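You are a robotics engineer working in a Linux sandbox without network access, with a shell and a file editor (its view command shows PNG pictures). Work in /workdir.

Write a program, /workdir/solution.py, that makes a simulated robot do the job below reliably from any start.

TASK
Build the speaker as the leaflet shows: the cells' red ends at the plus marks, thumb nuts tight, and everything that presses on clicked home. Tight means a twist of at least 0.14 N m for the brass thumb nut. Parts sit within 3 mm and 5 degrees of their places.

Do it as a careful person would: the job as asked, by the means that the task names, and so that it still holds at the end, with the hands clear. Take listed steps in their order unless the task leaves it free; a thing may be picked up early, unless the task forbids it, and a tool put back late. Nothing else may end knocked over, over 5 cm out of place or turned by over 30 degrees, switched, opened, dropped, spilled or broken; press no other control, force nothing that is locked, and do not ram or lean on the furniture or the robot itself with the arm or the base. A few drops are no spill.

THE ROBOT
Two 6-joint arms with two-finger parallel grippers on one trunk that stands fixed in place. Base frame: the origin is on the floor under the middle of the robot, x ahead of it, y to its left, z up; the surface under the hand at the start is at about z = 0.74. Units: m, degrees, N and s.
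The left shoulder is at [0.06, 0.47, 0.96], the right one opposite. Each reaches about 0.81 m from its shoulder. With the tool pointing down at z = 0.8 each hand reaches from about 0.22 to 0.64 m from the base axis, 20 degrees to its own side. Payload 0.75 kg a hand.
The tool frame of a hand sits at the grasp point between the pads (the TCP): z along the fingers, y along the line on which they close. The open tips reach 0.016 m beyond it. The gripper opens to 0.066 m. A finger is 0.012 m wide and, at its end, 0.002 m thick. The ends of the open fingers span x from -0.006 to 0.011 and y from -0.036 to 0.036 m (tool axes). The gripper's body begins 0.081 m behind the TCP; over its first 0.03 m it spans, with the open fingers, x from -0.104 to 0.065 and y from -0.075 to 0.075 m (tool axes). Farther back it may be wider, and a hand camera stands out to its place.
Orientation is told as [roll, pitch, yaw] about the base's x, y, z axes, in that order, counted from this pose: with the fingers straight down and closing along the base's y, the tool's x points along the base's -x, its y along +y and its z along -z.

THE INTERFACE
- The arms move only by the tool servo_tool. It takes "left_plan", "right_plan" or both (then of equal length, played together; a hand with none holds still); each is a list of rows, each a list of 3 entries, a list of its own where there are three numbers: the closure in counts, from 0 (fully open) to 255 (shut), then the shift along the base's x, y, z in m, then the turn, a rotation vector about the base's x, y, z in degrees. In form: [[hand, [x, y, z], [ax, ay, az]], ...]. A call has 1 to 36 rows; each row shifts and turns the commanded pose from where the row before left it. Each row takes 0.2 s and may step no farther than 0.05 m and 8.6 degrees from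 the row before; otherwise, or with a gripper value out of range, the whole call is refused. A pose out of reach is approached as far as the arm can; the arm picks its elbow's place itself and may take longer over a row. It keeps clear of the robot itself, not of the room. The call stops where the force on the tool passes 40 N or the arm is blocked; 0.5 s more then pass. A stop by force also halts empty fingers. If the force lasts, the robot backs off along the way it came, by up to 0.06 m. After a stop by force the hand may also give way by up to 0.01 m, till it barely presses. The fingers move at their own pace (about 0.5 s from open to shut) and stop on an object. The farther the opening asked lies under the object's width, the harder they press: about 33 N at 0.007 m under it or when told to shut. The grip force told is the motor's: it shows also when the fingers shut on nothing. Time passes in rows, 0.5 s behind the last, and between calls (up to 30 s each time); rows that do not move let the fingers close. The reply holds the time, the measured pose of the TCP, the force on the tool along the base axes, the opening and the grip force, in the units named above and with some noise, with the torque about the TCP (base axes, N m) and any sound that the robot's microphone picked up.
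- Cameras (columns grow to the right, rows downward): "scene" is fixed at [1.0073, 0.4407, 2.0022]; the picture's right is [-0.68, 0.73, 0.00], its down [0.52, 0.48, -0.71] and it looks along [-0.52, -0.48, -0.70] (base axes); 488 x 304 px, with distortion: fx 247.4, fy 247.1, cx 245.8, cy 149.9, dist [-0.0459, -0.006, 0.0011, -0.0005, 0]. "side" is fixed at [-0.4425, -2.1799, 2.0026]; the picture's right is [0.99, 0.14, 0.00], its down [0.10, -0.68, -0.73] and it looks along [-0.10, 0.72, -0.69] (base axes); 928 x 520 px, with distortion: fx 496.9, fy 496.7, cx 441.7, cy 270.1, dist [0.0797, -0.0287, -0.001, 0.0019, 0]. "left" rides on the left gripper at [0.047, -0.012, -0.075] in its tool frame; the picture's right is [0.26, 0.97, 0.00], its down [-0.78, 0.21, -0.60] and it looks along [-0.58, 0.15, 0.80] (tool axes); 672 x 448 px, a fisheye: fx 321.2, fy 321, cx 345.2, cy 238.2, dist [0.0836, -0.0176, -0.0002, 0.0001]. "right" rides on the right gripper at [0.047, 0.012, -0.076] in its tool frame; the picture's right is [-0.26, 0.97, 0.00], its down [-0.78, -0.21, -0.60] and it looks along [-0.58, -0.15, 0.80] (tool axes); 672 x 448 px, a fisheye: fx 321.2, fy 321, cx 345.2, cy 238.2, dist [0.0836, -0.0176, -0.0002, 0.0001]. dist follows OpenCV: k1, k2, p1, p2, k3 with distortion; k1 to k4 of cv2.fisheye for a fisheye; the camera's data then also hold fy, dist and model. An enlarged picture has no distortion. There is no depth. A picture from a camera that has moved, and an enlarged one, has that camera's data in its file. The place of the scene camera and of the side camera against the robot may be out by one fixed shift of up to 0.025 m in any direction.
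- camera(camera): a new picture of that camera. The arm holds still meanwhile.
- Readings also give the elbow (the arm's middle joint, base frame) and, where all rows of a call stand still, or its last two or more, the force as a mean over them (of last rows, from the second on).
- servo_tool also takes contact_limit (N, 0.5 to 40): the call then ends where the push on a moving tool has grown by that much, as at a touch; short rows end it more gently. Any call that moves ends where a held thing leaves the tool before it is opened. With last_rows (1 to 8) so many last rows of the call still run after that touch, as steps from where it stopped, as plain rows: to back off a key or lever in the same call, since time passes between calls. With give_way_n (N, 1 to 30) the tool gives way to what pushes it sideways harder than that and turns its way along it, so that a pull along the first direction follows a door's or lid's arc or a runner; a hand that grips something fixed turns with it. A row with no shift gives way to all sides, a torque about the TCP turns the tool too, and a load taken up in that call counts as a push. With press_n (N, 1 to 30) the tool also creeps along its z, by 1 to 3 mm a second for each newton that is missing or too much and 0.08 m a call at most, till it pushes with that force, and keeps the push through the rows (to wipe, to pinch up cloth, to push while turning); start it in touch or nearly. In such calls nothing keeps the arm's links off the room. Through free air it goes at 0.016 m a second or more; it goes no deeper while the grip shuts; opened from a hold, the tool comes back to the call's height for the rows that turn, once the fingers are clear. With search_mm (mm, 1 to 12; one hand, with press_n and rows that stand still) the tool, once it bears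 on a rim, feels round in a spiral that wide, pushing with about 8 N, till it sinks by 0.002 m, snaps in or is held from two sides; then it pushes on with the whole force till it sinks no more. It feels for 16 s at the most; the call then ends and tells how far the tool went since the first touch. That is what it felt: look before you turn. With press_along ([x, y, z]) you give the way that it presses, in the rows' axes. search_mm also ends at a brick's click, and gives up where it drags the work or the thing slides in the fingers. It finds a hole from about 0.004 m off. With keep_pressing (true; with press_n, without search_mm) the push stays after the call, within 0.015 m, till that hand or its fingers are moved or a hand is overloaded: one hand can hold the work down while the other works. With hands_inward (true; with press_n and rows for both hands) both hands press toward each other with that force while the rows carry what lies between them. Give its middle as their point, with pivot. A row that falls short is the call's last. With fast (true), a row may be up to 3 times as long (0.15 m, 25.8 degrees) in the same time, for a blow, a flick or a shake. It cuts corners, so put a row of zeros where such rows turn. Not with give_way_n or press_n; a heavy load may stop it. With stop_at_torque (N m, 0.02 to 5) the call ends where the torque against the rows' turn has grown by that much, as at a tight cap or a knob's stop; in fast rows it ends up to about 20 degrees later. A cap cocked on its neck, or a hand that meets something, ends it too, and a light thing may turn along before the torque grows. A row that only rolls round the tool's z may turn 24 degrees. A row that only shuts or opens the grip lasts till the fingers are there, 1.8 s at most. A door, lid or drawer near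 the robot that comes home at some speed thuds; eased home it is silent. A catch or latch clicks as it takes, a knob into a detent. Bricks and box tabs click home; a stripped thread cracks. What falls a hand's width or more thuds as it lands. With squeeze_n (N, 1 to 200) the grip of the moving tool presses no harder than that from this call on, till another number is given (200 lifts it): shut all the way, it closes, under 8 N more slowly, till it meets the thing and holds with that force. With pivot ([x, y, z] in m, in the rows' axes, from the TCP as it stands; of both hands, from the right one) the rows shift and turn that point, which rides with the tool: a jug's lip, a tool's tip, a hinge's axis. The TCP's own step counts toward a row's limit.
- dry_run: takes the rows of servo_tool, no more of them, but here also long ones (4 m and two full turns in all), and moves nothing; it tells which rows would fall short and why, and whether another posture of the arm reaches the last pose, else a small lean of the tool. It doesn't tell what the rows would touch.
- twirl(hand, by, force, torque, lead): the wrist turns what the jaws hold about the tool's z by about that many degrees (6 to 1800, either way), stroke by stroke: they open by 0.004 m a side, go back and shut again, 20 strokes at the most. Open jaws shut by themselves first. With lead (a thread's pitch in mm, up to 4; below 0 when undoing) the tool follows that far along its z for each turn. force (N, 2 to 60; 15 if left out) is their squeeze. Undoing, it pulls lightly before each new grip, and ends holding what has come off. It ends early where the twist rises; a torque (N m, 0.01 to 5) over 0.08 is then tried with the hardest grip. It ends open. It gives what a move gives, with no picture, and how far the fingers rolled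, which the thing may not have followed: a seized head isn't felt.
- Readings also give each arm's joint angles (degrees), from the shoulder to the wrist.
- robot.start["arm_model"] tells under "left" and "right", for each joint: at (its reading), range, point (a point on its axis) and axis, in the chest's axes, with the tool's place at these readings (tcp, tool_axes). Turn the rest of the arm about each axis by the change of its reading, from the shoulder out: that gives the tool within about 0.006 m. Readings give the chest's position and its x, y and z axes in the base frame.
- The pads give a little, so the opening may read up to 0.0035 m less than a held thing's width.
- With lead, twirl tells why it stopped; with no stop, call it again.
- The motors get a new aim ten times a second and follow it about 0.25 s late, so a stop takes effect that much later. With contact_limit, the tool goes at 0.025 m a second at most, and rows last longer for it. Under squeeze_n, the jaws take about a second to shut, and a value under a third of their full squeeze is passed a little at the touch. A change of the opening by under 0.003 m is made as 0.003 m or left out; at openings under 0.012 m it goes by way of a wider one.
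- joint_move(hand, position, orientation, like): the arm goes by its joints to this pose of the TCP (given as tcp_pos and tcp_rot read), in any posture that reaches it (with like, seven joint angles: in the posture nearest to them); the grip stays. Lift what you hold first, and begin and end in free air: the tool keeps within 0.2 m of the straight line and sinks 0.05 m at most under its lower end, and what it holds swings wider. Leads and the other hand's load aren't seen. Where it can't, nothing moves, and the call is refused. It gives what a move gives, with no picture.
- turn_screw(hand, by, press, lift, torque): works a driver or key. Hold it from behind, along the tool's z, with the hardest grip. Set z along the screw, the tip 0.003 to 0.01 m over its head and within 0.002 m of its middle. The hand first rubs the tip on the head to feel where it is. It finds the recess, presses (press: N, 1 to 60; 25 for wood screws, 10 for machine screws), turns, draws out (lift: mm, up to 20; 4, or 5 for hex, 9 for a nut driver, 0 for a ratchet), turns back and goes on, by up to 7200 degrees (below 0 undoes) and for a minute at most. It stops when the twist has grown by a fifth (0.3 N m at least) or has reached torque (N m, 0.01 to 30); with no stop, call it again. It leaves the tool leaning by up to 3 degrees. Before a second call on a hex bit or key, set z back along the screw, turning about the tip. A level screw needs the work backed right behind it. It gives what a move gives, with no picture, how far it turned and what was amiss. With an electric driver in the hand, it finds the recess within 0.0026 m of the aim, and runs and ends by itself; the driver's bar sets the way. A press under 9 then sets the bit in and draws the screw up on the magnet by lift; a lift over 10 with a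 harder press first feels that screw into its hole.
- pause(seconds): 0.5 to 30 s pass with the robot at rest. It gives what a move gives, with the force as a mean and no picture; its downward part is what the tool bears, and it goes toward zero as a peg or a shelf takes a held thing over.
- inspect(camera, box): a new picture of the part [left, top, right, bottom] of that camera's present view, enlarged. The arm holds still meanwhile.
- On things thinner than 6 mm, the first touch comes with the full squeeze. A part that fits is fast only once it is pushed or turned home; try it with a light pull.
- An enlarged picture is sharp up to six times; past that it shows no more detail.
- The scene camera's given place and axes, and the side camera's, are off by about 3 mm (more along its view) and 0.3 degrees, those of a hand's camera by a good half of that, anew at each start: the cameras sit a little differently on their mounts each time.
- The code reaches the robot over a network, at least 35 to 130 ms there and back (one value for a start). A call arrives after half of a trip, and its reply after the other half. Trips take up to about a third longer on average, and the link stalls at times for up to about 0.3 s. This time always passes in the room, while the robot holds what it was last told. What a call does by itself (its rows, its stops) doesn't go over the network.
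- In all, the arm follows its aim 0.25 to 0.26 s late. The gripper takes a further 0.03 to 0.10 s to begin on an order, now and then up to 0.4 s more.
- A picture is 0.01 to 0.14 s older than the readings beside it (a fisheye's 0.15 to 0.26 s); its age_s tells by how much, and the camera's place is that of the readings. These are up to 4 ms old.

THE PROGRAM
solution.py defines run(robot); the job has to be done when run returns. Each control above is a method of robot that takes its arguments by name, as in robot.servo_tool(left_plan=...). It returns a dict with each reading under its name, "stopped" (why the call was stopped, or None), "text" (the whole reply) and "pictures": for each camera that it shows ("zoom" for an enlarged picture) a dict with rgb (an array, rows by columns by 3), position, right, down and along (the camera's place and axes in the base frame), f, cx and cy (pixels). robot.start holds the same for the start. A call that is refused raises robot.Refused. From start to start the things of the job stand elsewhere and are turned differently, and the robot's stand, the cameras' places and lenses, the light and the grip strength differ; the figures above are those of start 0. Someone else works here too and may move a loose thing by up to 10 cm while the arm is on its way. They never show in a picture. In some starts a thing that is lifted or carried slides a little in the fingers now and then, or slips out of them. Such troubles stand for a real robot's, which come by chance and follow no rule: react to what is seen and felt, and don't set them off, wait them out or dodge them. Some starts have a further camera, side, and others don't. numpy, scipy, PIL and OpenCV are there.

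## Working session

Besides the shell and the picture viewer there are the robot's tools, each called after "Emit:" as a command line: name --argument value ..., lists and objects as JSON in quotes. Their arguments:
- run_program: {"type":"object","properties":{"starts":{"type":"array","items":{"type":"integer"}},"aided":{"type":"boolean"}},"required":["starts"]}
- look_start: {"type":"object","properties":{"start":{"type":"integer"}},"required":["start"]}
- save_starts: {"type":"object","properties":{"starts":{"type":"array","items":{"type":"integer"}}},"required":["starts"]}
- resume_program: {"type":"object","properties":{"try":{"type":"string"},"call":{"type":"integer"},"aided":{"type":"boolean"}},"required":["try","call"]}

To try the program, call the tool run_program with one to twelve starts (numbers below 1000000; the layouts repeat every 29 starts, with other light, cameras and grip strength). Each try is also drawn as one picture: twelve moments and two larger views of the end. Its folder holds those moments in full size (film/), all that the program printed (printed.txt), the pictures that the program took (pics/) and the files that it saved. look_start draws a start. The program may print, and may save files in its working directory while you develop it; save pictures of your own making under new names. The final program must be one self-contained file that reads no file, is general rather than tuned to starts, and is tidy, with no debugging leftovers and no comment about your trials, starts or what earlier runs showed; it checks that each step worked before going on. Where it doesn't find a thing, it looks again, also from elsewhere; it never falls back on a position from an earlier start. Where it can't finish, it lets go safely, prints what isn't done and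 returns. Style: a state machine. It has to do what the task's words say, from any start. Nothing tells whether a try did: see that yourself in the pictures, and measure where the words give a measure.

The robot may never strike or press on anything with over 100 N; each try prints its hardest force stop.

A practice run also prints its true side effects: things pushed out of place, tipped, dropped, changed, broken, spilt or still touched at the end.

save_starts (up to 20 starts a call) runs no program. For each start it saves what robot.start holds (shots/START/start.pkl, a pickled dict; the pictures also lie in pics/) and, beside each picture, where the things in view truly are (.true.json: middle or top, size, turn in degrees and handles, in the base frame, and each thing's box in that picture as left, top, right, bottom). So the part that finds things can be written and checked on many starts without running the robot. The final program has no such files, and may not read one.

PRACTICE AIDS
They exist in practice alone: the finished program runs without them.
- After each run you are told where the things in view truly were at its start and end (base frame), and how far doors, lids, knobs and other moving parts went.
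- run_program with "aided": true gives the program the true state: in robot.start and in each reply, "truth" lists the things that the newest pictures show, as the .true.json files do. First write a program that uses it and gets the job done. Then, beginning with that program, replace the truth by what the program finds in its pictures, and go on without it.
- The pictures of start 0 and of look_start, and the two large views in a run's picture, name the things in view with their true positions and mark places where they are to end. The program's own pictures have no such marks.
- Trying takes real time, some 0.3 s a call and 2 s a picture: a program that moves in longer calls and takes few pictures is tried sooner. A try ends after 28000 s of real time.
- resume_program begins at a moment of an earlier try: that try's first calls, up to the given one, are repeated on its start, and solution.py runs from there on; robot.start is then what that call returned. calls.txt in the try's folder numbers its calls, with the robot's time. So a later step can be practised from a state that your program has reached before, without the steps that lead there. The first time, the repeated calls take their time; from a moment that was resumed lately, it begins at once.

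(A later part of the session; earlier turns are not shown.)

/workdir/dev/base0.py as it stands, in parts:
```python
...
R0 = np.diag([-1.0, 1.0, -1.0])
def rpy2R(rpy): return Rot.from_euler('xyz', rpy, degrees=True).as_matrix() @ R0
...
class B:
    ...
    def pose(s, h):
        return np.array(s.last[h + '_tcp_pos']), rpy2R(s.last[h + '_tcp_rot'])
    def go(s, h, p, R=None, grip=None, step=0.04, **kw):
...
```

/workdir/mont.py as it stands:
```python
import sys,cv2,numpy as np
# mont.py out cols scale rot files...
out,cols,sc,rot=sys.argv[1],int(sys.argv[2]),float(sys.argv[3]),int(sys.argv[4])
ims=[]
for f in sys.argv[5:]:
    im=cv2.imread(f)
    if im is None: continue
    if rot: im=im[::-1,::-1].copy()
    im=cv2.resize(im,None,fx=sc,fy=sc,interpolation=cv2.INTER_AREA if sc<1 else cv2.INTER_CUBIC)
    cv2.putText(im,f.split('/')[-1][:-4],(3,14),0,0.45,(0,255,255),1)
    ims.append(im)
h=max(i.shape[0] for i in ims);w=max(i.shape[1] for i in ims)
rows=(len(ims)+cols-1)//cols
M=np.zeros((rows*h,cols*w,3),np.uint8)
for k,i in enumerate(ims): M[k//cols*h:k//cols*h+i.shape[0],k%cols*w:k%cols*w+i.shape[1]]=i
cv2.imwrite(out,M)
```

View /tmp/a.png

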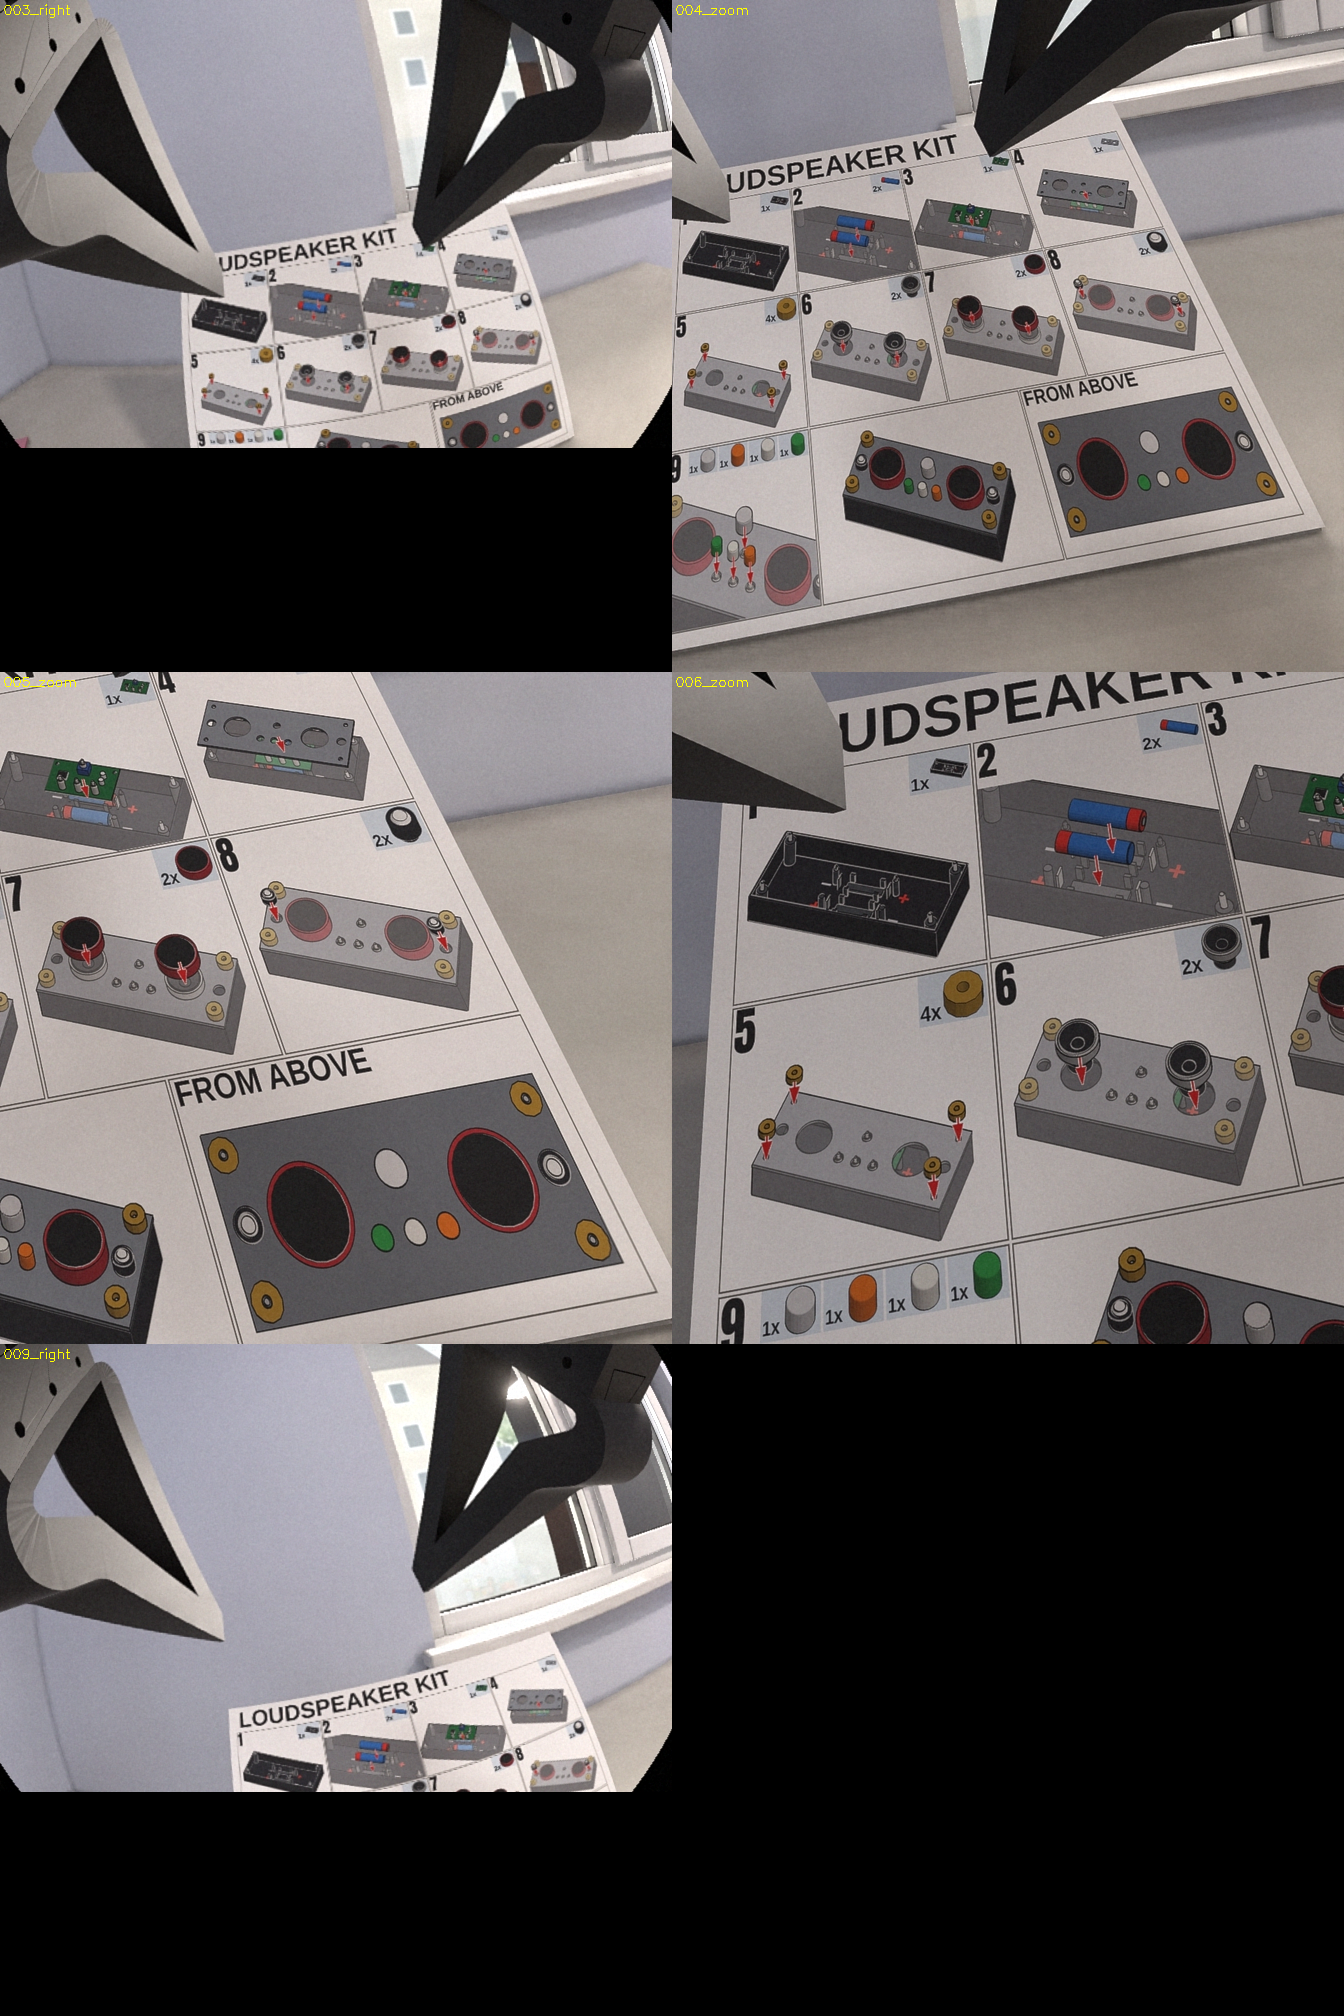

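```bash
cd /workdir; grep '^    2 ' summ.txt; cat >> dev/base0.py <<'E'
    def view(s, h, target, dist=0.2, az=None, tilt=0.0, off=22.0):
        """camera at dist from target; line of sight tilt deg from vertical, heading az; target 'off' deg above image centre"""
        sg = 1 if h == 'left' else -1
        target = np.array(target, float)
        if az is None: az = np.degrees(np.arctan2(target[1] - sg * 0.47, target[0] - 0.06))
        camp = np.array([0.047, -0.012 * sg, -0.075])
        al = np.array([-0.58, 0.15 * sg, 0.80]); dn = np.array([-0.78, 0.21 * sg, -0.60])
        pitch = -(tilt - (37 - off))
        R = Rot.from_euler('z', az, degrees=True).as_matrix() @ Rot.from_euler('y', pitch, degrees=True).as_matrix() @ Rot.from_euler('z', -15 * sg, degrees=True).as_matrix() @ R0
        los = R @ (al * np.cos(np.radians(off)) - dn * np.sin(np.radians(off)))
        p = target - dist * los / np.linalg.norm(los) - R @ camp
        s.go(h, p, R)
        s.go(h, p, R)
    def zoom(s, h, target, half):
        sg = 1 if h == 'left' else -1
        p, R = s.pose(h)
        c = p + R @ np.array([0.047, -0.012 * sg, -0.075])
        Rc = np.array([[0.26 * sg, 0.97, 0], [-0.78, 0.21 * sg, -0.60], [-0.58, 0.15 * sg, 0.80]])
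        v = Rc @ R.T @ (np.array(target) - c)
        th = np.arctan2(np.hypot(v[0], v[1]), v[2]); td = th * (1 + 0.0836 * th ** 2 - 0.0176 * th ** 4)
        u = np.array([345.2, 238.2]) + 321.2 * td * v[:2] / np.hypot(v[0], v[1])
        w = 321.2 * half / np.linalg.norm(v)
        box = [max(0, u[0] - w), max(0, u[1] - w), min(672, u[0] + w), min(448, u[1] + w)]
        r = s.r.inspect(camera=h, box=[int(x) for x in box])
        print('zoom', np.round(box), r['text'])
        return r
E
cat dev/base0.py > solution.py; cat >> solution.py <<'E'
def run(robot):
    b = B(robot)
    S=[0.371,-0.114,0.76]
    b.view('right', S, 0.26, az=0, tilt=5); b.zoom('right', S, 0.15); b.zoom('right', S, 0.065)
    b.view('right', S, 0.22, az=10, tilt=35); b.zoom('right', S, 0.14); b.zoom('right', S, 0.065)
    b.view('right', S, 0.25, az=80, tilt=35); b.zoom('right', S, 0.12); b.zoom('right', S, 0.065)
    T=[0.39,-0.42,0.755]
    b.view('right', T, 0.25, az=0, tilt=10); b.zoom('right', T, 0.15)
    b.view('right', T, 0.22, az=0, tilt=55); b.zoom('right', T, 0.10)
    b.go('right',[0.3,-0.4,1.0],rpy2R([0,0,0]))
    P=[0.45,0.229,0.76]
    b.view('left', P, 0.26, az=0, tilt=5); b.zoom('left', P, 0.15)
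    b.view('left', P, 0.26, az=-10, tilt=60); b.zoom('left', P, 0.15)
    Bd=[0.31,0.345,0.768]
    b.view('left', Bd, 0.2, az=0, tilt=5); b.zoom('left', Bd, 0.065)
    b.view('left', Bd, 0.2, az=-40, tilt=45); b.zoom('left', Bd, 0.065)
E
```

```text
    2 amplifier board [0.31, 0.345, 0.768] [0.096, 0.06, 0.027] 3.0 5 [0.751, 0.785]
    2 green button cap [0.273, -0.474, 0.751] [0.015, 0.015, 0.014] 88.0 0 [0.744, 0.758]
    2 lithium cell [0.325, 0.16, 0.753] [0.065, 0.018, 0.018] -89.0 0 [0.744, 0.762]
    2 lithium cell [0.373, 0.16, 0.753] [0.065, 0.018, 0.018] -89.0 0 [0.744, 0.762]
    2 orange button cap [0.274, -0.419, 0.751] [0.015, 0.015, 0.014] 88.0 0 [0.744, 0.758]
    2 pink towel [0.56, 0.531, 0.757] [[0.489, 0.617, 0.744], [0.503, 0.39, 0.743], [0.693, 0.463, 0.745], [0.545, 0.638, 0.743]] 0.801 [[0.584, 0.545, 0.743], [0.489, 0.617, 0.744], [0.503, 0.39, 0.743], [0.693, 0.463, 0.745]] 0.43
    2 round grille [0.392, -0.483, 0.752] [0.06, 0.058, 0.016] 88.0 0 [0.744, 0.76]
    2 round grille [0.396, -0.363, 0.752] [0.06, 0.058, 0.016] 88.0 0 [0.744, 0.76]
    2 speaker driver [0.477, -0.485, 0.763] [0.052, 0.052, 0.039] -92.0 0 [0.744, 0.783]
    2 speaker driver [0.481, -0.365, 0.763] [0.052, 0.052, 0.039] -92.0 0 [0.744, 0.783]
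    2 speaker front panel [0.45, 0.229, 0.76] [0.26, 0.11, 0.004] -89.0 0 [0.758, 0.762]
    2 speaker shell [0.371, -0.114, 0.77] [0.26, 0.11, 0.06] 89.0 0 [0.74, 0.8]
    2 tweeter [0.293, -0.317, 0.755] [0.021, 0.021, 0.022] -60.0 0 [0.744, 0.765]
    2 tweeter [0.325, -0.491, 0.755] [0.021, 0.021, 0.022] 88.0 0 [0.744, 0.765]
    2 volume knob [0.327, -0.421, 0.753] [0.023, 0.023, 0.018] 88.0 0 [0.744, 0.762]
    2 white button cap [0.326, -0.384, 0.751] [0.015, 0.015, 0.014] 147.0 0 [0.744, 0.758]
```

Emit:
run_program --starts '[2]'

```text
start 2: the program ran to its end; ended at 27 s after 31 calls; force stops 0; side effects: none; picture: runs/006_start2/film.png
truly, at the start (base frame, m): speaker shell middle [0.371, -0.114, 0.77], turned 89.0 degrees; amplifier board middle [0.31, 0.345, 0.768], turned 3.0 degrees; speaker front panel middle [0.45, 0.229, 0.76], turned -89.0 degrees; speaker driver middle [0.481, -0.365, 0.763], turned -92.0 degrees; speaker driver middle [0.477, -0.485, 0.763], turned -92.0 degrees; lithium cell middle [0.373, 0.16, 0.753], turned -89.0 degrees; lithium cell middle [0.325, 0.16, 0.753], turned -89.0 degrees; round grille middle [0.396, -0.363, 0.752], turned 88.0 degrees; tweeter middle [0.293, -0.317, 0.755], turned -60.0 degrees; round grille middle [0.392, -0.483, 0.752], turned 88.0 degrees; tweeter middle [0.325, -0.491, 0.755], turned 88.0 degrees; volume knob middle [0.327, -0.421, 0.753], turned 88.0 degrees; green button cap middle [0.273, -0.474, 0.751], turned 88.0 degrees; white button cap middle [0.326, -0.384, 0.751], turned 147.0 degrees; orange button cap middle [0.274, -0.419, 0.751], turned 88.0 degrees; pink towel middle [0.56, 0.531, 0.757], its own corners [[0.584, 0.545, 0.743], [0.489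, 0.617, 0.744], [0.503, 0.39, 0.743], [0.693, 0.463, 0.745]], 43% lying open
truly, at the end (base frame, m): speaker shell middle [0.371, -0.114, 0.77], turned 89.0 degrees; amplifier board middle [0.31, 0.345, 0.768], turned 3.0 degrees; speaker front panel middle [0.45, 0.229, 0.76], turned -89.0 degrees; speaker driver middle [0.481, -0.365, 0.763], turned -92.0 degrees; speaker driver middle [0.477, -0.485, 0.763], turned -92.0 degrees; lithium cell middle [0.373, 0.16, 0.753], turned -89.0 degrees; lithium cell middle [0.325, 0.16, 0.753], turned -89.0 degrees; brass thumb nut middle [0.261, 0.314, 0.75], turned 90.0 degrees; round grille middle [0.396, -0.363, 0.752], turned 88.0 degrees; tweeter middle [0.293, -0.317, 0.755], turned -60.0 degrees; round grille middle [0.392, -0.483, 0.752], turned 88.0 degrees; tweeter middle [0.325, -0.491, 0.755], turned 88.0 degrees; volume knob middle [0.327, -0.421, 0.753], turned 88.0 degrees; green button cap middle [0.273, -0.474, 0.751], turned 88.0 degrees; white button cap middle [0.326, -0.384, 0.751], turned 147.0 degrees; orange button cap middle [0.274, -0.419, 0.751], turned 88.0 degrees
times; it has an f, cx and cy of its own
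go right [ 0.3594 -0.184   0.9117] [ -5.4 -19.3  95.9] -> [0.3558, -0.1835, 0.9174] [-4.0, -20.0, 95.5] [-4.1, -3.0, -2.3] None []
go right [ 0.3594 -0.184   0.9117] [ -5.4 -19.3  95.9] -> [0.3598, -0.1842, 0.9156] [-5.2, -19.6, 96.1] [-3.6, -3.5, 2.5] None []
zoom [194.   0. 499. 261.] 1.74 times; it has an f, cx and cy of its own
zoom [264.  26. 429. 192.] 3.41 times; it has an f, cx and cy of its own
go right [ 0.3898 -0.4207  0.9225] [ 1.3  4.8 15.1] -> [0.3888, -0.4169, 0.9226] [0.8, 5.0, 15.6] [-6.8, -1.7, -1.9] None []
go right [ 0.3898 -0.4207  0.9225] [ 1.3  4.8 15.1] -> [0.3894, -0.421, 0.9226] [0.8, 5.2, 15.0] [-5.9, 0.7, 0.4] None []
zoom [157.   0. 542. 307.] 1.31 times; it has an f, cx and cy of its own
go right [ 0.2959 -0.4206  0.856 ] [-12.3 -38.4  19.3] -> [0.3109, -0.4225, 0.8659] [-9.8, -33.5, 17.3] [6.8, 2.2, -0.3] None []
go right [ 0.2959 -0.4206  0.856 ] [-12.3 -38.4  19.3] -> [0.2979, -0.4193, 0.859] [-11.3, -39.0, 18.6] [1.1, -1.6, 1.6] None []
zoom [197.   0. 489. 252.] 1.83 times; it has an f, cx and cy of its own
go right [ 0.3 -0.4  1. ] [0. 0. 0.] -> [0.2927, -0.4222, 0.8581] [-12.3, -36.9, 19.4] [-0.1, 0.3, -2.7] None []
go left [0.4636 0.2298 0.9369] [ -2.6   9.7 -15.2] -> [0.4598, 0.2321, 0.9357] [-2.3, 9.4, -15.3] [-11.4, 6.8, -2.5] None []
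go left [0.4636 0.2298 0.9369] [ -2.6   9.7 -15.2] -> [0.4646, 0.2293, 0.9376] [-2.3, 9.4, -15.3] [-12.1, 6.2, -3.8] None []
zoom [158.   0. 528. 295.] 1.38 times; it has an f, cx and cy of its own
go left [0.3152 0.2536 0.8726] [ 14.5 -43.1 -30.8] -> [0.3193, 0.2508, 0.8772] [13.2, -42.7, -29.7] [2.2, -4.3, -1.2] None []
go left [0.3152 0.2536 0.8726] [ 14.5 -43.1 -30.8] -> [0.3157, 0.2533, 0.8759] [14.7, -43.8, -31.4] [2.2, 0.0, 3.4] None []
zoom [161.   0. 530. 291.] 1.38 times; it has an f, cx and cy of its own
go left [0.3285 0.3455 0.8851] [ -2.6   9.7 -15.2] -> [0.3236, 0.3477, 0.8832] [-2.5, 9.4, -15.4] [-6.9, 2.7, -1.5] None []
go left [0.3285 0.3455 0.8851] [ -2.6   9.7 -15.2] -> [0.329, 0.3454, 0.8841] [-2.5, 10.2, -15.5] [-7.1, 2.2, -1.0] None []
zoom [238.   9. 447. 219.] 2.62 times; it has an f, cx and cy of its own
go left [0.2635 0.3846 0.8696] [  8.5 -28.9 -57.2] -> [0.2669, 0.3835, 0.8712] [8.0, -29.1, -57.5] [6.2, -0.3, 0.8] None []
go left [0.2635 0.3846 0.8696] [  8.5 -28.9 -57.2] -> [0.2642, 0.3854, 0.8704] [7.9, -29.3, -56.3] [6.3, 0.8, -0.4] None []
zoom [238.   7. 447. 215.] 2.62 times; it has an f, cx and cy of its own
```

```bash
cd /workdir; P=runs/006_start2/pics; ls $P/*zoom.png | tr '\n' ' '; Z=($(ls $P/*zoom.png)); python3 mont.py /tmp/a.png 2 1 0 ${Z[@]:0:4}; python3 mont.py /tmp/b.png 2 1 0 ${Z[@]:4:4};  python3 mont.py /tmp/c.png 2 1 0 ${Z[@]:8:4}
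```

```text
runs/006_start2/pics/003_zoom.png runs/006_start2/pics/004_zoom.png runs/006_start2/pics/008_zoom.png runs/006_start2/pics/009_zoom.png runs/006_start2/pics/012_zoom.png runs/006_start2/pics/013_zoom.png runs/006_start2/pics/017_zoom.png runs/006_start2/pics/020_zoom.png runs/006_start2/pics/025_zoom.png runs/006_start2/pics/028_zoom.png runs/006_start2/pics/032_zoom.png runs/006_start2/pics/035_zoom.png 
```

View /tmp/a.png

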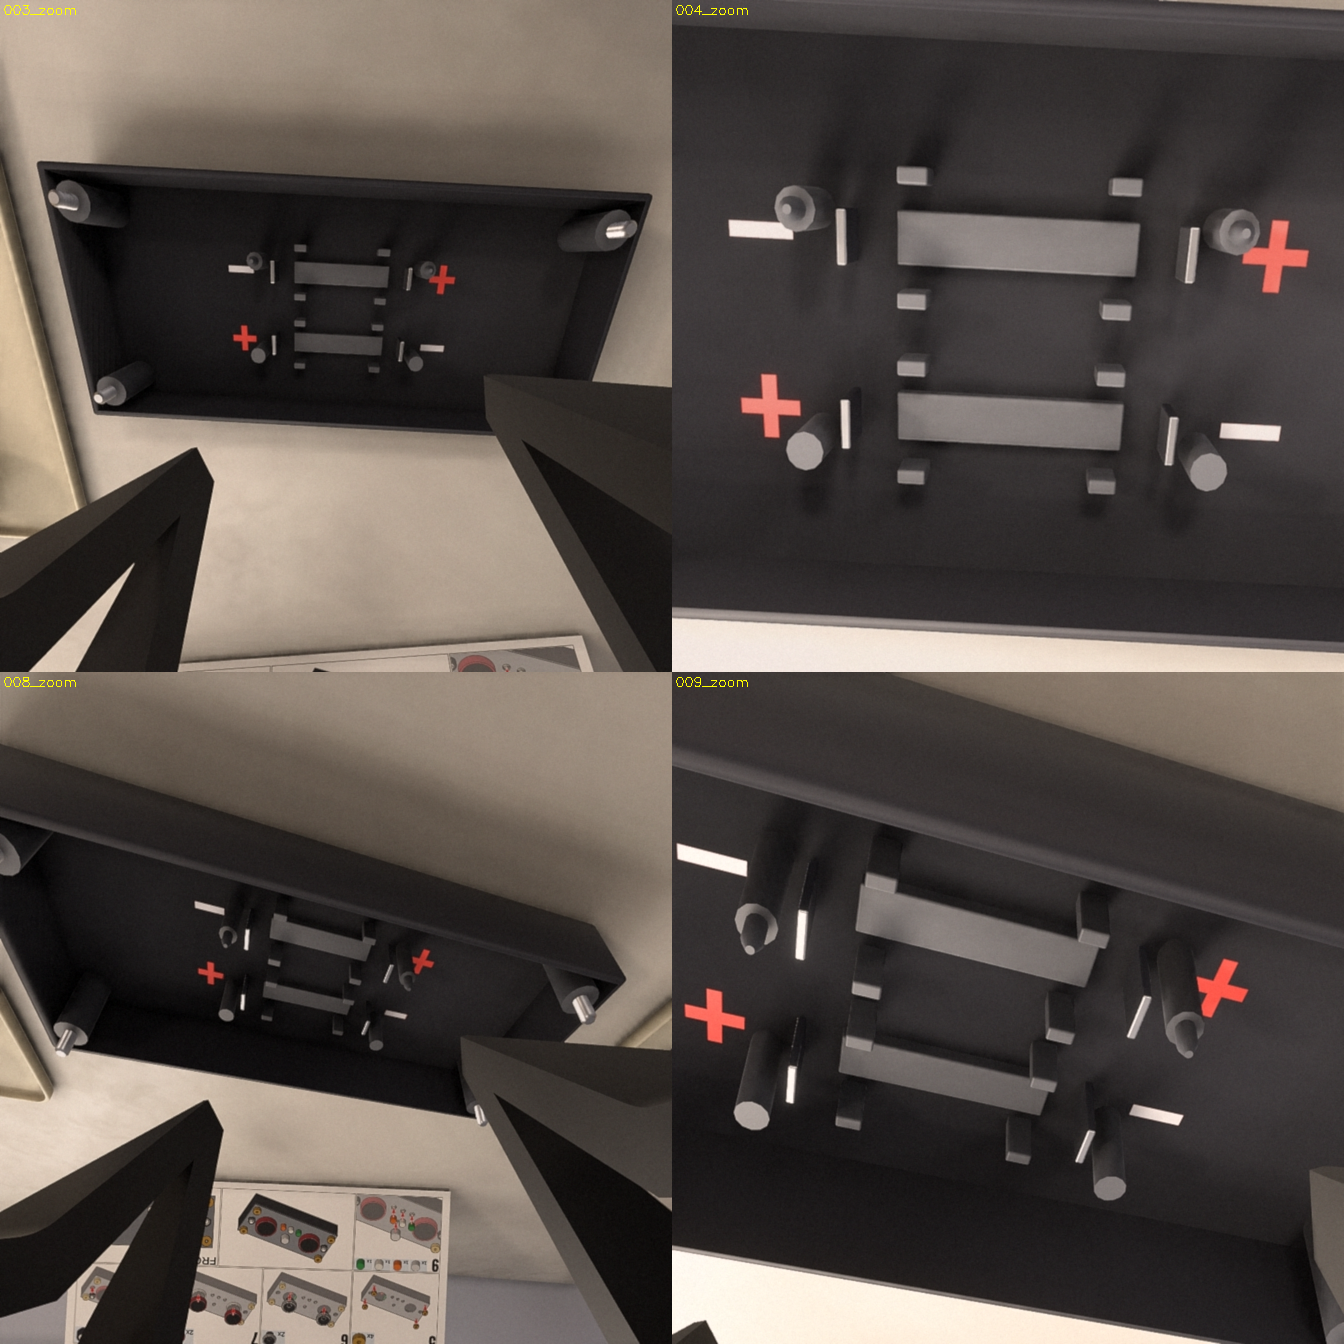

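View /tmp/b.png

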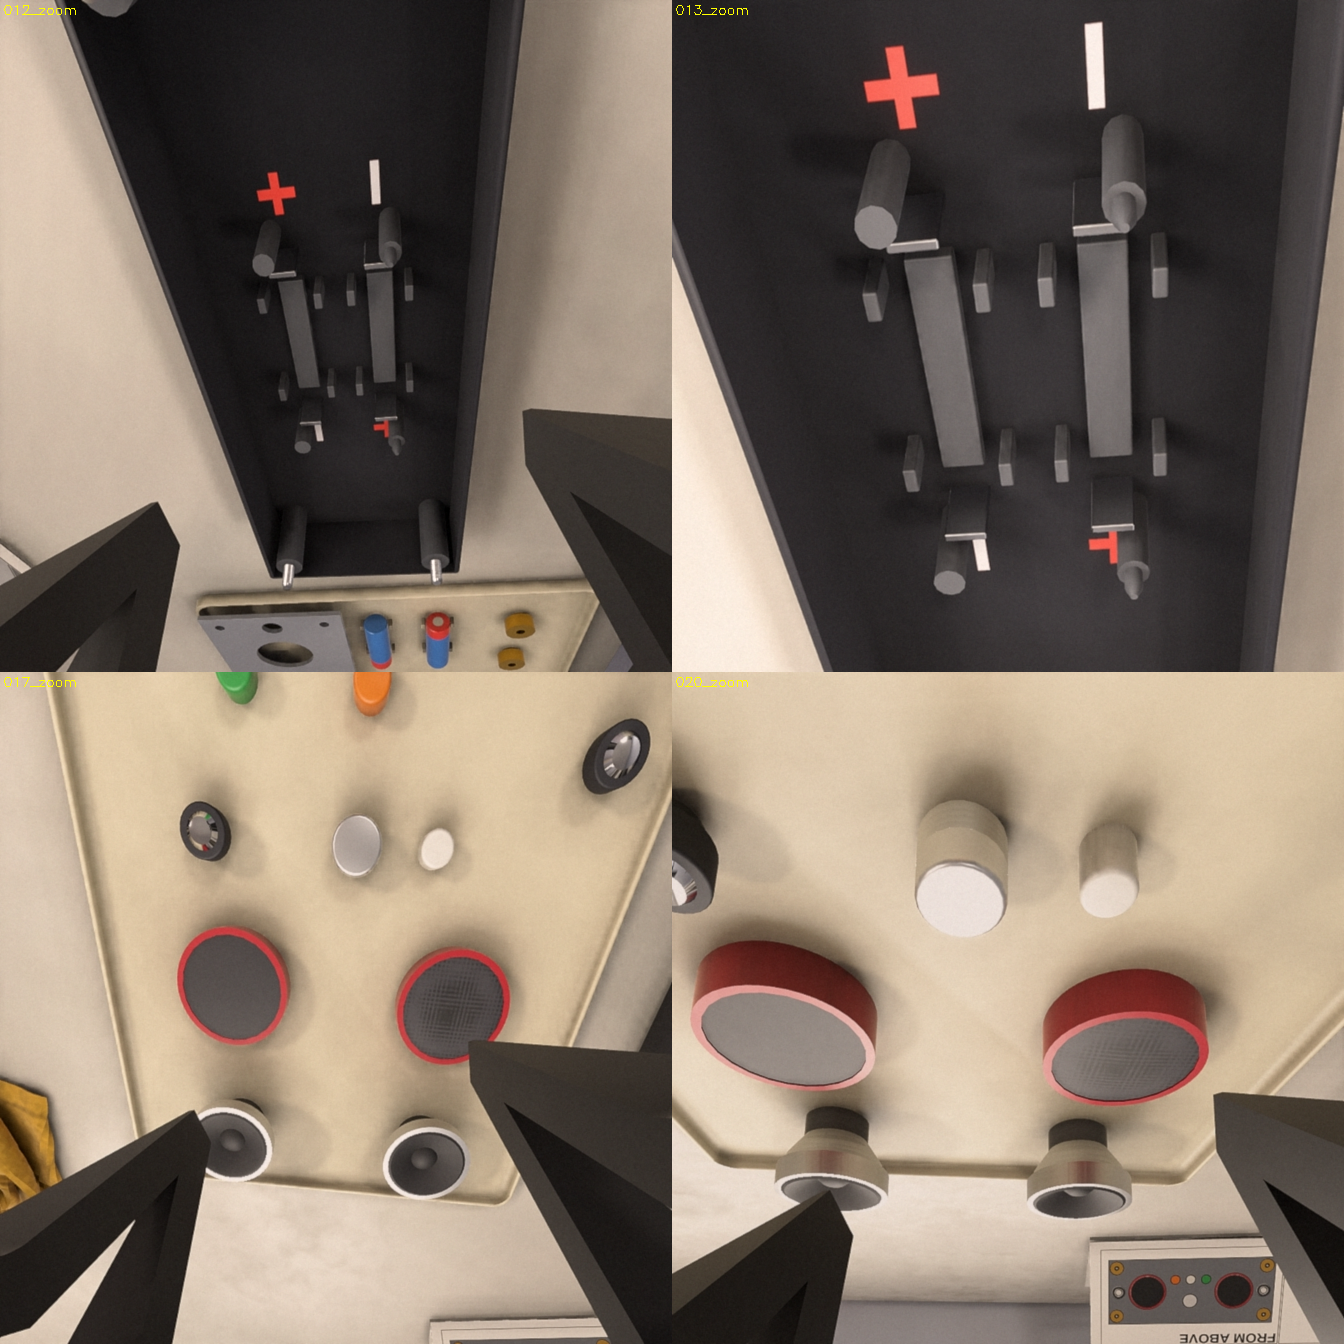

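View /tmp/c.png

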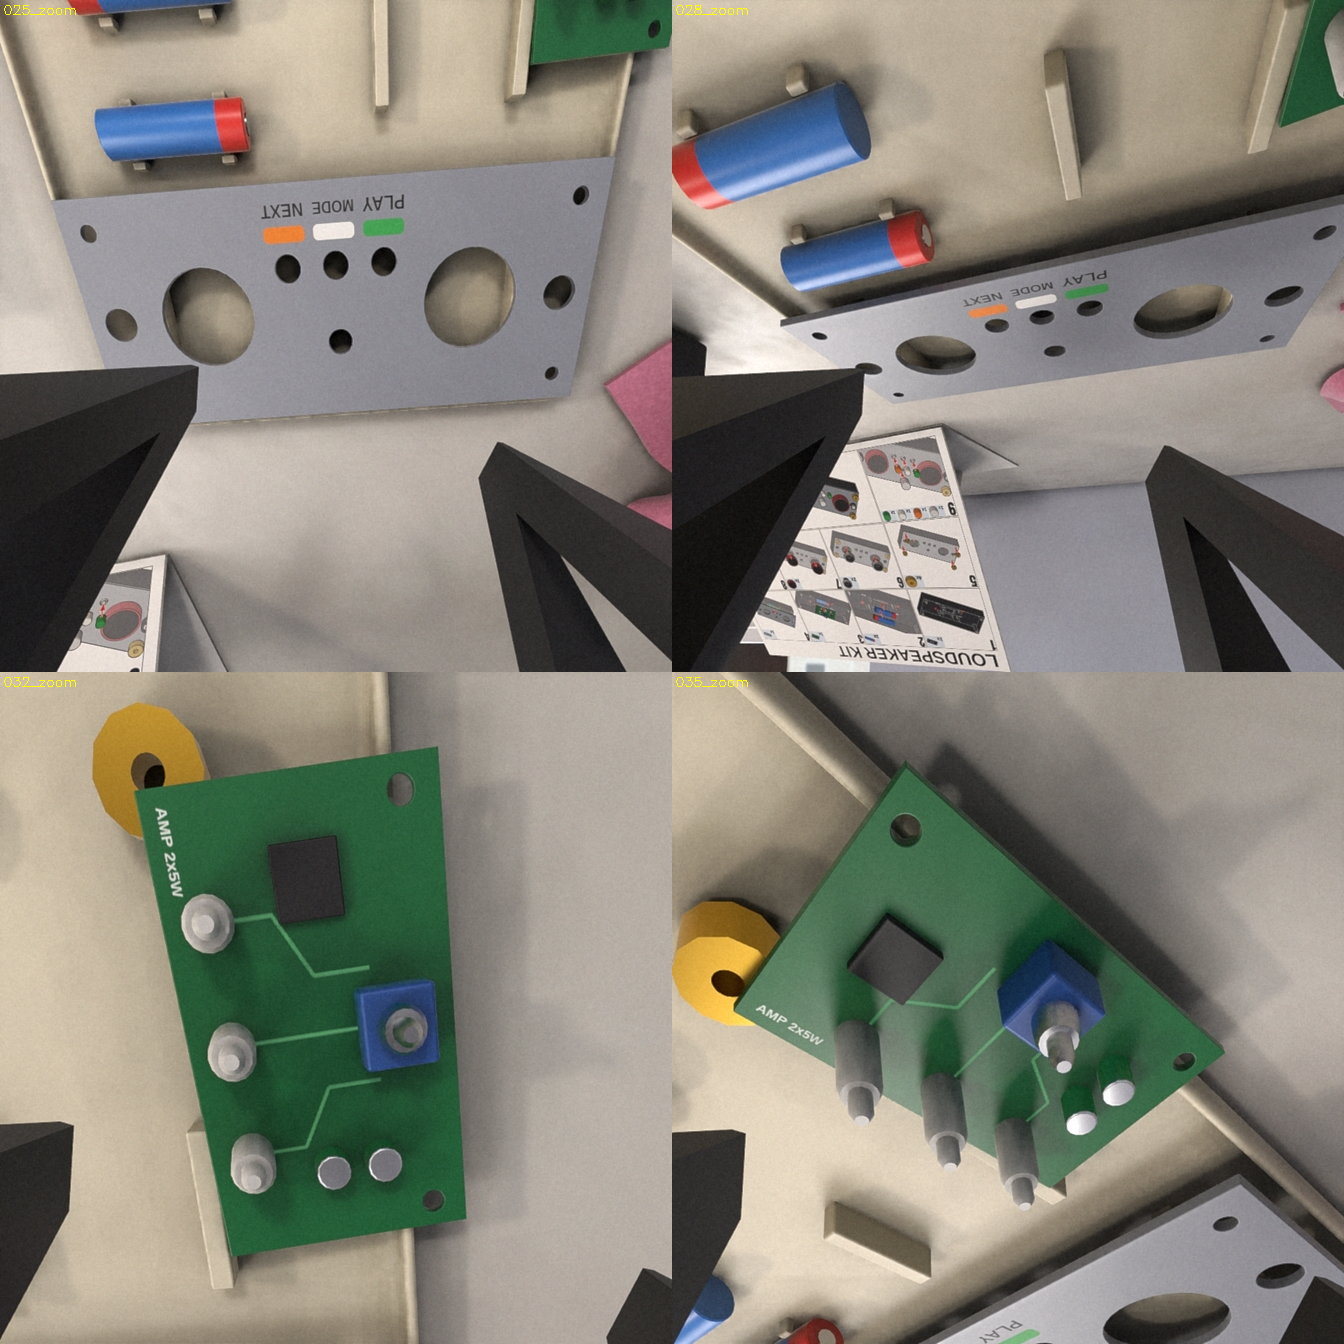

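```bash
cd /workdir; cat > dev/meas.py <<'E'
import json,numpy as np,cv2
from scipy.optimize import least_squares
from scipy.spatial.transform import Rotation as Rot
def cam(f):
    j=json.load(open(f+'.json')); return j
def proj(j,rt,P):
    Q=Rot.from_rotvec(rt[:3]).apply(P)+rt[3:]
    return Q[:,:2]/Q[:,2:]*j['f']+[j['cx'],j['cy']]
def init(j,c,yaw):
    Rc=np.array([j['right'],j['down'],j['along']]); R=Rc@Rot.from_euler('z',yaw,degrees=True).as_matrix()
    return np.r_[Rot.from_matrix(R).as_rotvec(),Rc@(np.array(c)-j['position'])*1000]
def ba(views,names,g0,pts,c,yaw,fix=()):
    cams=[cam(f) for f,_ in views]
    x0=np.r_[np.concatenate([init(j,c,yaw) for j in cams]),[g0[n] for n in names]]
    n=len(cams)
    def res(x):
        g=dict(g0); g.update(zip(names,x[6*n:])); r=[]
        for k,(j,(f,obs)) in enumerate(zip(cams,views)):
            P=np.array([eval(e,{},g) for e,_ in obs],float)
            r.append((proj(j,x[6*k:6*k+6],P)-np.array([u for _,u in obs])).ravel())
        return np.concatenate(r)
    s=least_squares(res,x0,loss='soft_l1')
    print('rms',np.sqrt(np.mean(s.fun**2)),np.abs(s.fun).max(),{a:round(b,2) for a,b in zip(names,s.x[6*n:])})
    for k,j in enumerate(cams):
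        a=x0[6*k:6*k+6];b=s.x[6*k:6*k+6]
        Rc=np.array([j['right'],j['down'],j['along']])
        print('  rot err',np.round(Rc.T@(Rot.from_rotvec(a[:3])*Rot.from_rotvec(b[:3]).inv()).as_rotvec(degrees=True),2),'t',np.round(a[3:]-b[3:],1))
    return s
E
cat > dev/m1.py <<'E'
from meas import *
P='../runs/006_start2/pics/'
# panel frame: yaw -89: +x = robot's right (picture left), +y = away from robot
obs=[('130,-55,0',(52,201)),('-130,-55,0',(615,156)),('-130,55,0',(571,396)),('sx,-sy,0',(88,233)),('-sx,-sy,0',(581,195)),('-sx,sy,0',(551,373)),('tx,ty,0',(121,325)),('-tx,ty,0',(558,292)),('dx,dy,0',(209,314.5)),('-dx,dy,0',(469,296)),('bx,by,0',(287,268)),('0,by,0',(335,265)),('-bx,by,0',(383,261)),('0,ky,0',(341,341))]
o2=[('130,-55,0',(109,327)),('-130,55,0',(612,344)),('130,55,0',(220,402)),('sx,-sy,0',(147,336)),('-sx,-sy,0',(652,232)),('-sx,sy,0',(595,338)),('sx,sy,0',(226,395)),('-tx,ty,0',(611,295)),('bx,by,0',(324,325)),('0,by,0',(369,317)),('-bx,by,0',(417,308)),('0,ky,0',(382,351))]
g=dict(sx=117,sy=42,tx=112,ty=0,dx=65,dy=0,bx=23,by=-20,ky=20)
ba([(P+'025_zoom',obs),(P+'028_zoom',o2)],list(g),g,None,[0.45,0.229,0.762],-89)
# shell frame yaw 89: +x = picture right in 003, +y = towards robot (picture up)
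def sub(l,dx,dy): return [(e,(u[0]-dx,u[1]-dy)) for e,u in l]
v3=[('-130,55,H',(37,161)),('130,55,H',(652,194)),('-130,-55,H',(94,414)),('-118,43,ST',(55,198)),('118,43,ST',(629,230)),('-118,-43,ST',(101,397)),('px,py,F',(442,280)),('-px,-py,F',(245,338)),('-px,py,F',(241,269)),('px,-py,F',(432,348)),('-qx,-qy,QH',(258,355)),('qx,-qy,QH',(416,363.5)),('-qx,qy2,PH',(251,260)),('qx,qy2,PH',(431,270)),('-cx,cy1,CH',(300,248)),('cx,cy1,CH',(384,253)),('-cx,-cy1,CH',(299,367)),('cx,-cy1,CH',(374,370))]
v4=sub([('px,py,F',(1276,256)),('-px,-py,F',(770,406)),('-px,py,F',(761,230)),('px,-py,F',(1250,432)),('-qx,-qy,QH',(805,451)),('qx,-qy,QH',(1208,472)),('-qx,qy2,PH',(785,209)),('qx,qy2,PH',(1246,233)),('-qx,qy2,QH',(796,208)),('qx,qy2,QH',(1238,231)),('-cx,cy1,CH',(912,176)),('cx,cy1,CH',(1126,187)),('-cx,cy2,CH',(912,301)),('cx,cy2,CH',(1116,312)),('-cx,-cy2,CH',(911,368)),('cx,-cy2,CH',(1110,378)),('-cx,-cy1,CH',(910,478)),('cx,-cy1,CH',(1101,487)),('-kx,py,KH',(841,236)),('kx,py,KH',(1192,255)),('-kx,-py,KH',(845,424)),('kx,-py,KH',(1171,441)),('-bx,py+by,BH',(898,211)),('bx,py+by,BH',(1139,224)),('-bx,py-by,BH',(898,265)),('bx,py-by,BH',(1135,277)),('-bx,-py-by,BH',(898,439)),('bx,-py-by,BH',(1119,450))],672,0)
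v8=sub([('130,55,H',(626,978)),('-130,-55,H',(56,1049)),('118,43,ST',(588,1017)),('-118,-43,ST',(60,1053)),('118,-43,ST',(483,1123)),('px,py,F',(423,961)),('-px,-py,F',(210,973)),('-px,py,F',(209,908)),('px,-py,F',(396,1015)),('-qx,-qy,QH',(226,1016)),('qx,-qy,QH',(376,1045))],0,672)
v9=sub([('px,py,F',(1222,988)),('-px,-py,F',(714,1016)),('-px,py,F',(712,860)),('px,-py,F',(1156,1115)),('-qx,-qy,QH',(751,1116)),('qx,-qy,QH',(1109,1189)),('-qx,qy2,PH',(749,950)),('qx,qy2,PH',(1189,1054)),('-qx,qy2,QH',(755,921)),('qx,qy2,QH',(1185,1028)),('-cx,cy1,CH',(881,883)),('cx,cy1,CH',(1094,939)),('-cx,cy2,CH',(866,992)),('cx,cy2,CH',(1059,1037)),('-cx,-cy2,CH',(859,1043)),('cx,-cy2,CH',(1043,1085)),('-cx,-cy1,CH',(848,1124)),('cx,-cy1,CH',(1018,1159)),('-kx,py,KH',(802,935)),('kx,py,KH',(1139,1017)),('-kx,-py,KH',(791,1084)),('kx,-py,KH',(1085,1146))],672,672)
v13=sub([('-px,-py,F',(901,87)),('-px,py,F',(1095,66)),('-qx,-qy,QH',(875,227)),('qx,-qy,QH',(949,582)),('-qx,qy2,PH',(1124,226)),('qx,qy2,PH',(1134,595)),('-qx,qy2,QH',(1124,202)),('-cx,cy1,CH',(1160,284)),('cx,cy1,CH',(1159,466)),('-cx,cy2,CH',(1046,293)),('cx,cy2,CH',(1062,473)),('-cx,-cy2,CH',(981,298)),('cx,-cy2,CH',(1006,477)),('-cx,-cy1,CH',(874,308)),('cx,-cy1,CH',(911,483)),('-kx,py,KH',(1100,230)),('kx,py,KH',(1112,527)),('-kx,-py,KH',(913,246)),('kx,-py,KH',(965,536)),('-bx,py+by,BH',(1127,237)),('bx,py+by,BH',(1132,455)),('bx,-py-by,BH',(944,467)),('-bx,-py-by,BH',(905,256))],672,0)
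v12=[('130,55,H',(464,575)),('130,-55,H',(273,577)),('118,43,ST',(436,582)),('118,-43,ST',(287,587)),('-px,-py,F',(276,194)),('-px,py,F',(375,182)),('-qx,-qy,QH',(263,265)),('qx,-qy,QH',(302,447)),('-qx,qy2,PH',(390,264)),('qx,qy2,PH',(396,453))]
g=dict(H=45,ST=60,F=3,px=52,py=18,qx=41,qy=22,qy2=22,QH=28,PH=36,cx=22,cy1=30,cy2=6,CH=16,kx=35,KH=20,bx=25,by=6,BH=5)
ba([(P+'003_zoom',v3),(P+'004_zoom',v4),(P+'008_zoom',v8),(P+'009_zoom',v9),(P+'013_zoom',v13),(P+'012_zoom',v12)],[k for k in g if k!='ST'],g,None,[0.371,-0.114,0.74],89)
# board: yaw 3
b1=sub([('-48,30,0',(438,747)),('48,30,0',(466,1218)),('48,-30,0',(233,1256)),('-48,-30,0',(134,792)),('-hx,hy,0',(400,789)),('hx,hy,0',(433,1200)),('-bx,by,T',(203,924)),('0,by,T',(230,1061)),('bx,by,T',(255,1183)),('-bx,by,S',(206,923)),('0,by,S',(231,1056)),('bx,by,S',(254,1173)),('0,ky,T',(409,1039)),('c1x,c1y,C',(335,1173)),('c2x,c2y,C',(385,1164)),('-w,ky+w,K',(435,984)),('w,ky+w,K',(440,1066)),('w,ky-w,K',(362,1073)),('ix-iw,iy-iw,I',(267,845)),('ix-iw,iy+iw,I',(336,835)),('ix+iw,iy+iw,I',(344,915)),('ix+iw,iy-iw,I',(277,925))],0,672)
b2=sub([('-48,30,0',(907,766)),('48,30,0',(1224,1052)),('-48,-30,0',(734,1008)),('-hx,hy,0',(905,830)),('hx,hy,0',(1183,1062)),('-bx,by,T',(863,1121)),('0,by,T',(950,1167)),('bx,by,T',(1025,1206)),('-bx,by,S',(858,1097)),('0,by,S',(947,1145)),('bx,by,S',(1021,1187)),('0,ky,T',(1063,1067)),('c1x,c1y,C',(1081,1123)),('c2x,c2y,C',(1118,1092)),('-w,ky+w,K',(1053,975)),('w,ky+w,K',(1106,1021)),('-w,ky-w,K',(1003,1020)),('ix-iw,iy-iw,I',(847,964)),('ix-iw,iy+iw,I',(891,919)),('ix+iw,iy+iw,I',(943,961)),('ix+iw,iy-iw,I',(905,1004))],672,672)
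g=dict(hx=41,hy=22,bx=23,by=-20,ky=20,T=25,S=17,c1x=30,c1y=0,c2x=30,c2y=10,C=8,w=8,K=10,ix=-26,iy=2,iw=7,I=2)
ba([(P+'032_zoom',b1),(P+'035_zoom',b2)],list(g),g,None,[0.31,0.345,0.757],3)
E
cd dev; python3 m1.py
```

```text
rms 0.5226218835905903 1.5967625712228255 {'sx': np.float64(117.54), 'sy': np.float64(41.28), 'tx': np.float64(114.41), 'ty': np.float64(-0.17), 'dx': np.float64(67.75), 'dy': np.float64(-1.68), 'bx': np.float64(24.09), 'by': np.float64(-20.24), 'ky': np.float64(16.02)}
  rot err [ 0.75 -2.54 -2.53] t [2.1 5.6 8.2]
  rot err [ 1.55 -0.27 -4.74] t [-21.   -2.5  -6.2]
rms 1.0220136729011824 5.111677689077055 {'H': np.float64(47.17), 'F': np.float64(6.91), 'px': np.float64(54.86), 'py': np.float64(17.74), 'qx': np.float64(42.57), 'qy': np.float64(22.48), 'qy2': np.float64(22.32), 'QH': np.float64(31.81), 'PH': np.float64(40.11), 'cx': np.float64(21.25), 'cy1': np.float64(28.95), 'cy2': np.float64(6.43), 'CH': np.float64(20.59), 'kx': np.float64(34.88), 'KH': np.float64(24.56), 'bx': np.float64(25.33), 'by': np.float64(4.99), 'BH': np.float64(9.72)}
  rot err [-1.43 -3.15  1.55] t [-4.2  6.3  3.7]
  rot err [-1.41 -2.64  1.44] t [-3.5  6.5  2.7]
  rot err [-0.37 -1.79  3.04] t [ 9.9  3.7 -1.9]
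  rot err [-0.41 -1.9   3.14] t [ 9.3  3.9 -2.1]
  rot err [-2.02 -2.68  2.04] t [-3.6 -2.  -4. ]
  rot err [-1.99 -3.25  1.37] t [-2.6 -1.2 -3.9]
rms 1.681727298359659 8.224241499221478 {'hx': np.float64(42.12), 'hy': np.float64(21.8), 'bx': np.float64(24.13), 'by': np.float64(-19.96), 'ky': np.float64(15.9), 'T': np.float64(25.22), 'S': np.float64(18.69), 'c1x': np.float64(29.13), 'c1y': np.float64(-1.88), 'c2x': np.float64(28.87), 'c2y': np.float64(10.12), 'C': np.float64(8.81), 'w': np.float64(7.9), 'K': np.float64(12.2), 'ix': np.float64(-28.99), 'iy': np.float64(0.87), 'iw': np.float64(6.92), 'I': np.float64(2.54)}
  rot err [ 4.72 -3.69 -4.16] t [5.7 2.6 6. ]
  rot err [ 7.35 -3.08 -3.43] t [ 4.7 -1.  -2.2]
```

```bash
cd /workdir; python3 - <<'E'
import pickle,cv2,numpy as np
for h in ('left','right'):
    M=np.zeros((5*224,6*336,3),np.uint8)
    for s in range(29):
        S=pickle.load(open(f'shots/{s}/start.pkl','rb'))
        im=cv2.resize(S['pictures'][h]['rgb'][:,:,::-1],(336,224),interpolation=cv2.INTER_AREA)
        cv2.putText(im,str(s),(3,20),0,0.7,(0,255,255),2)
        M[s//6*224:s//6*224+224,s%6*336:s%6*336+336]=im
    cv2.imwrite(f'/tmp/{h}.png',M)
E
```

```text
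(no output)
```

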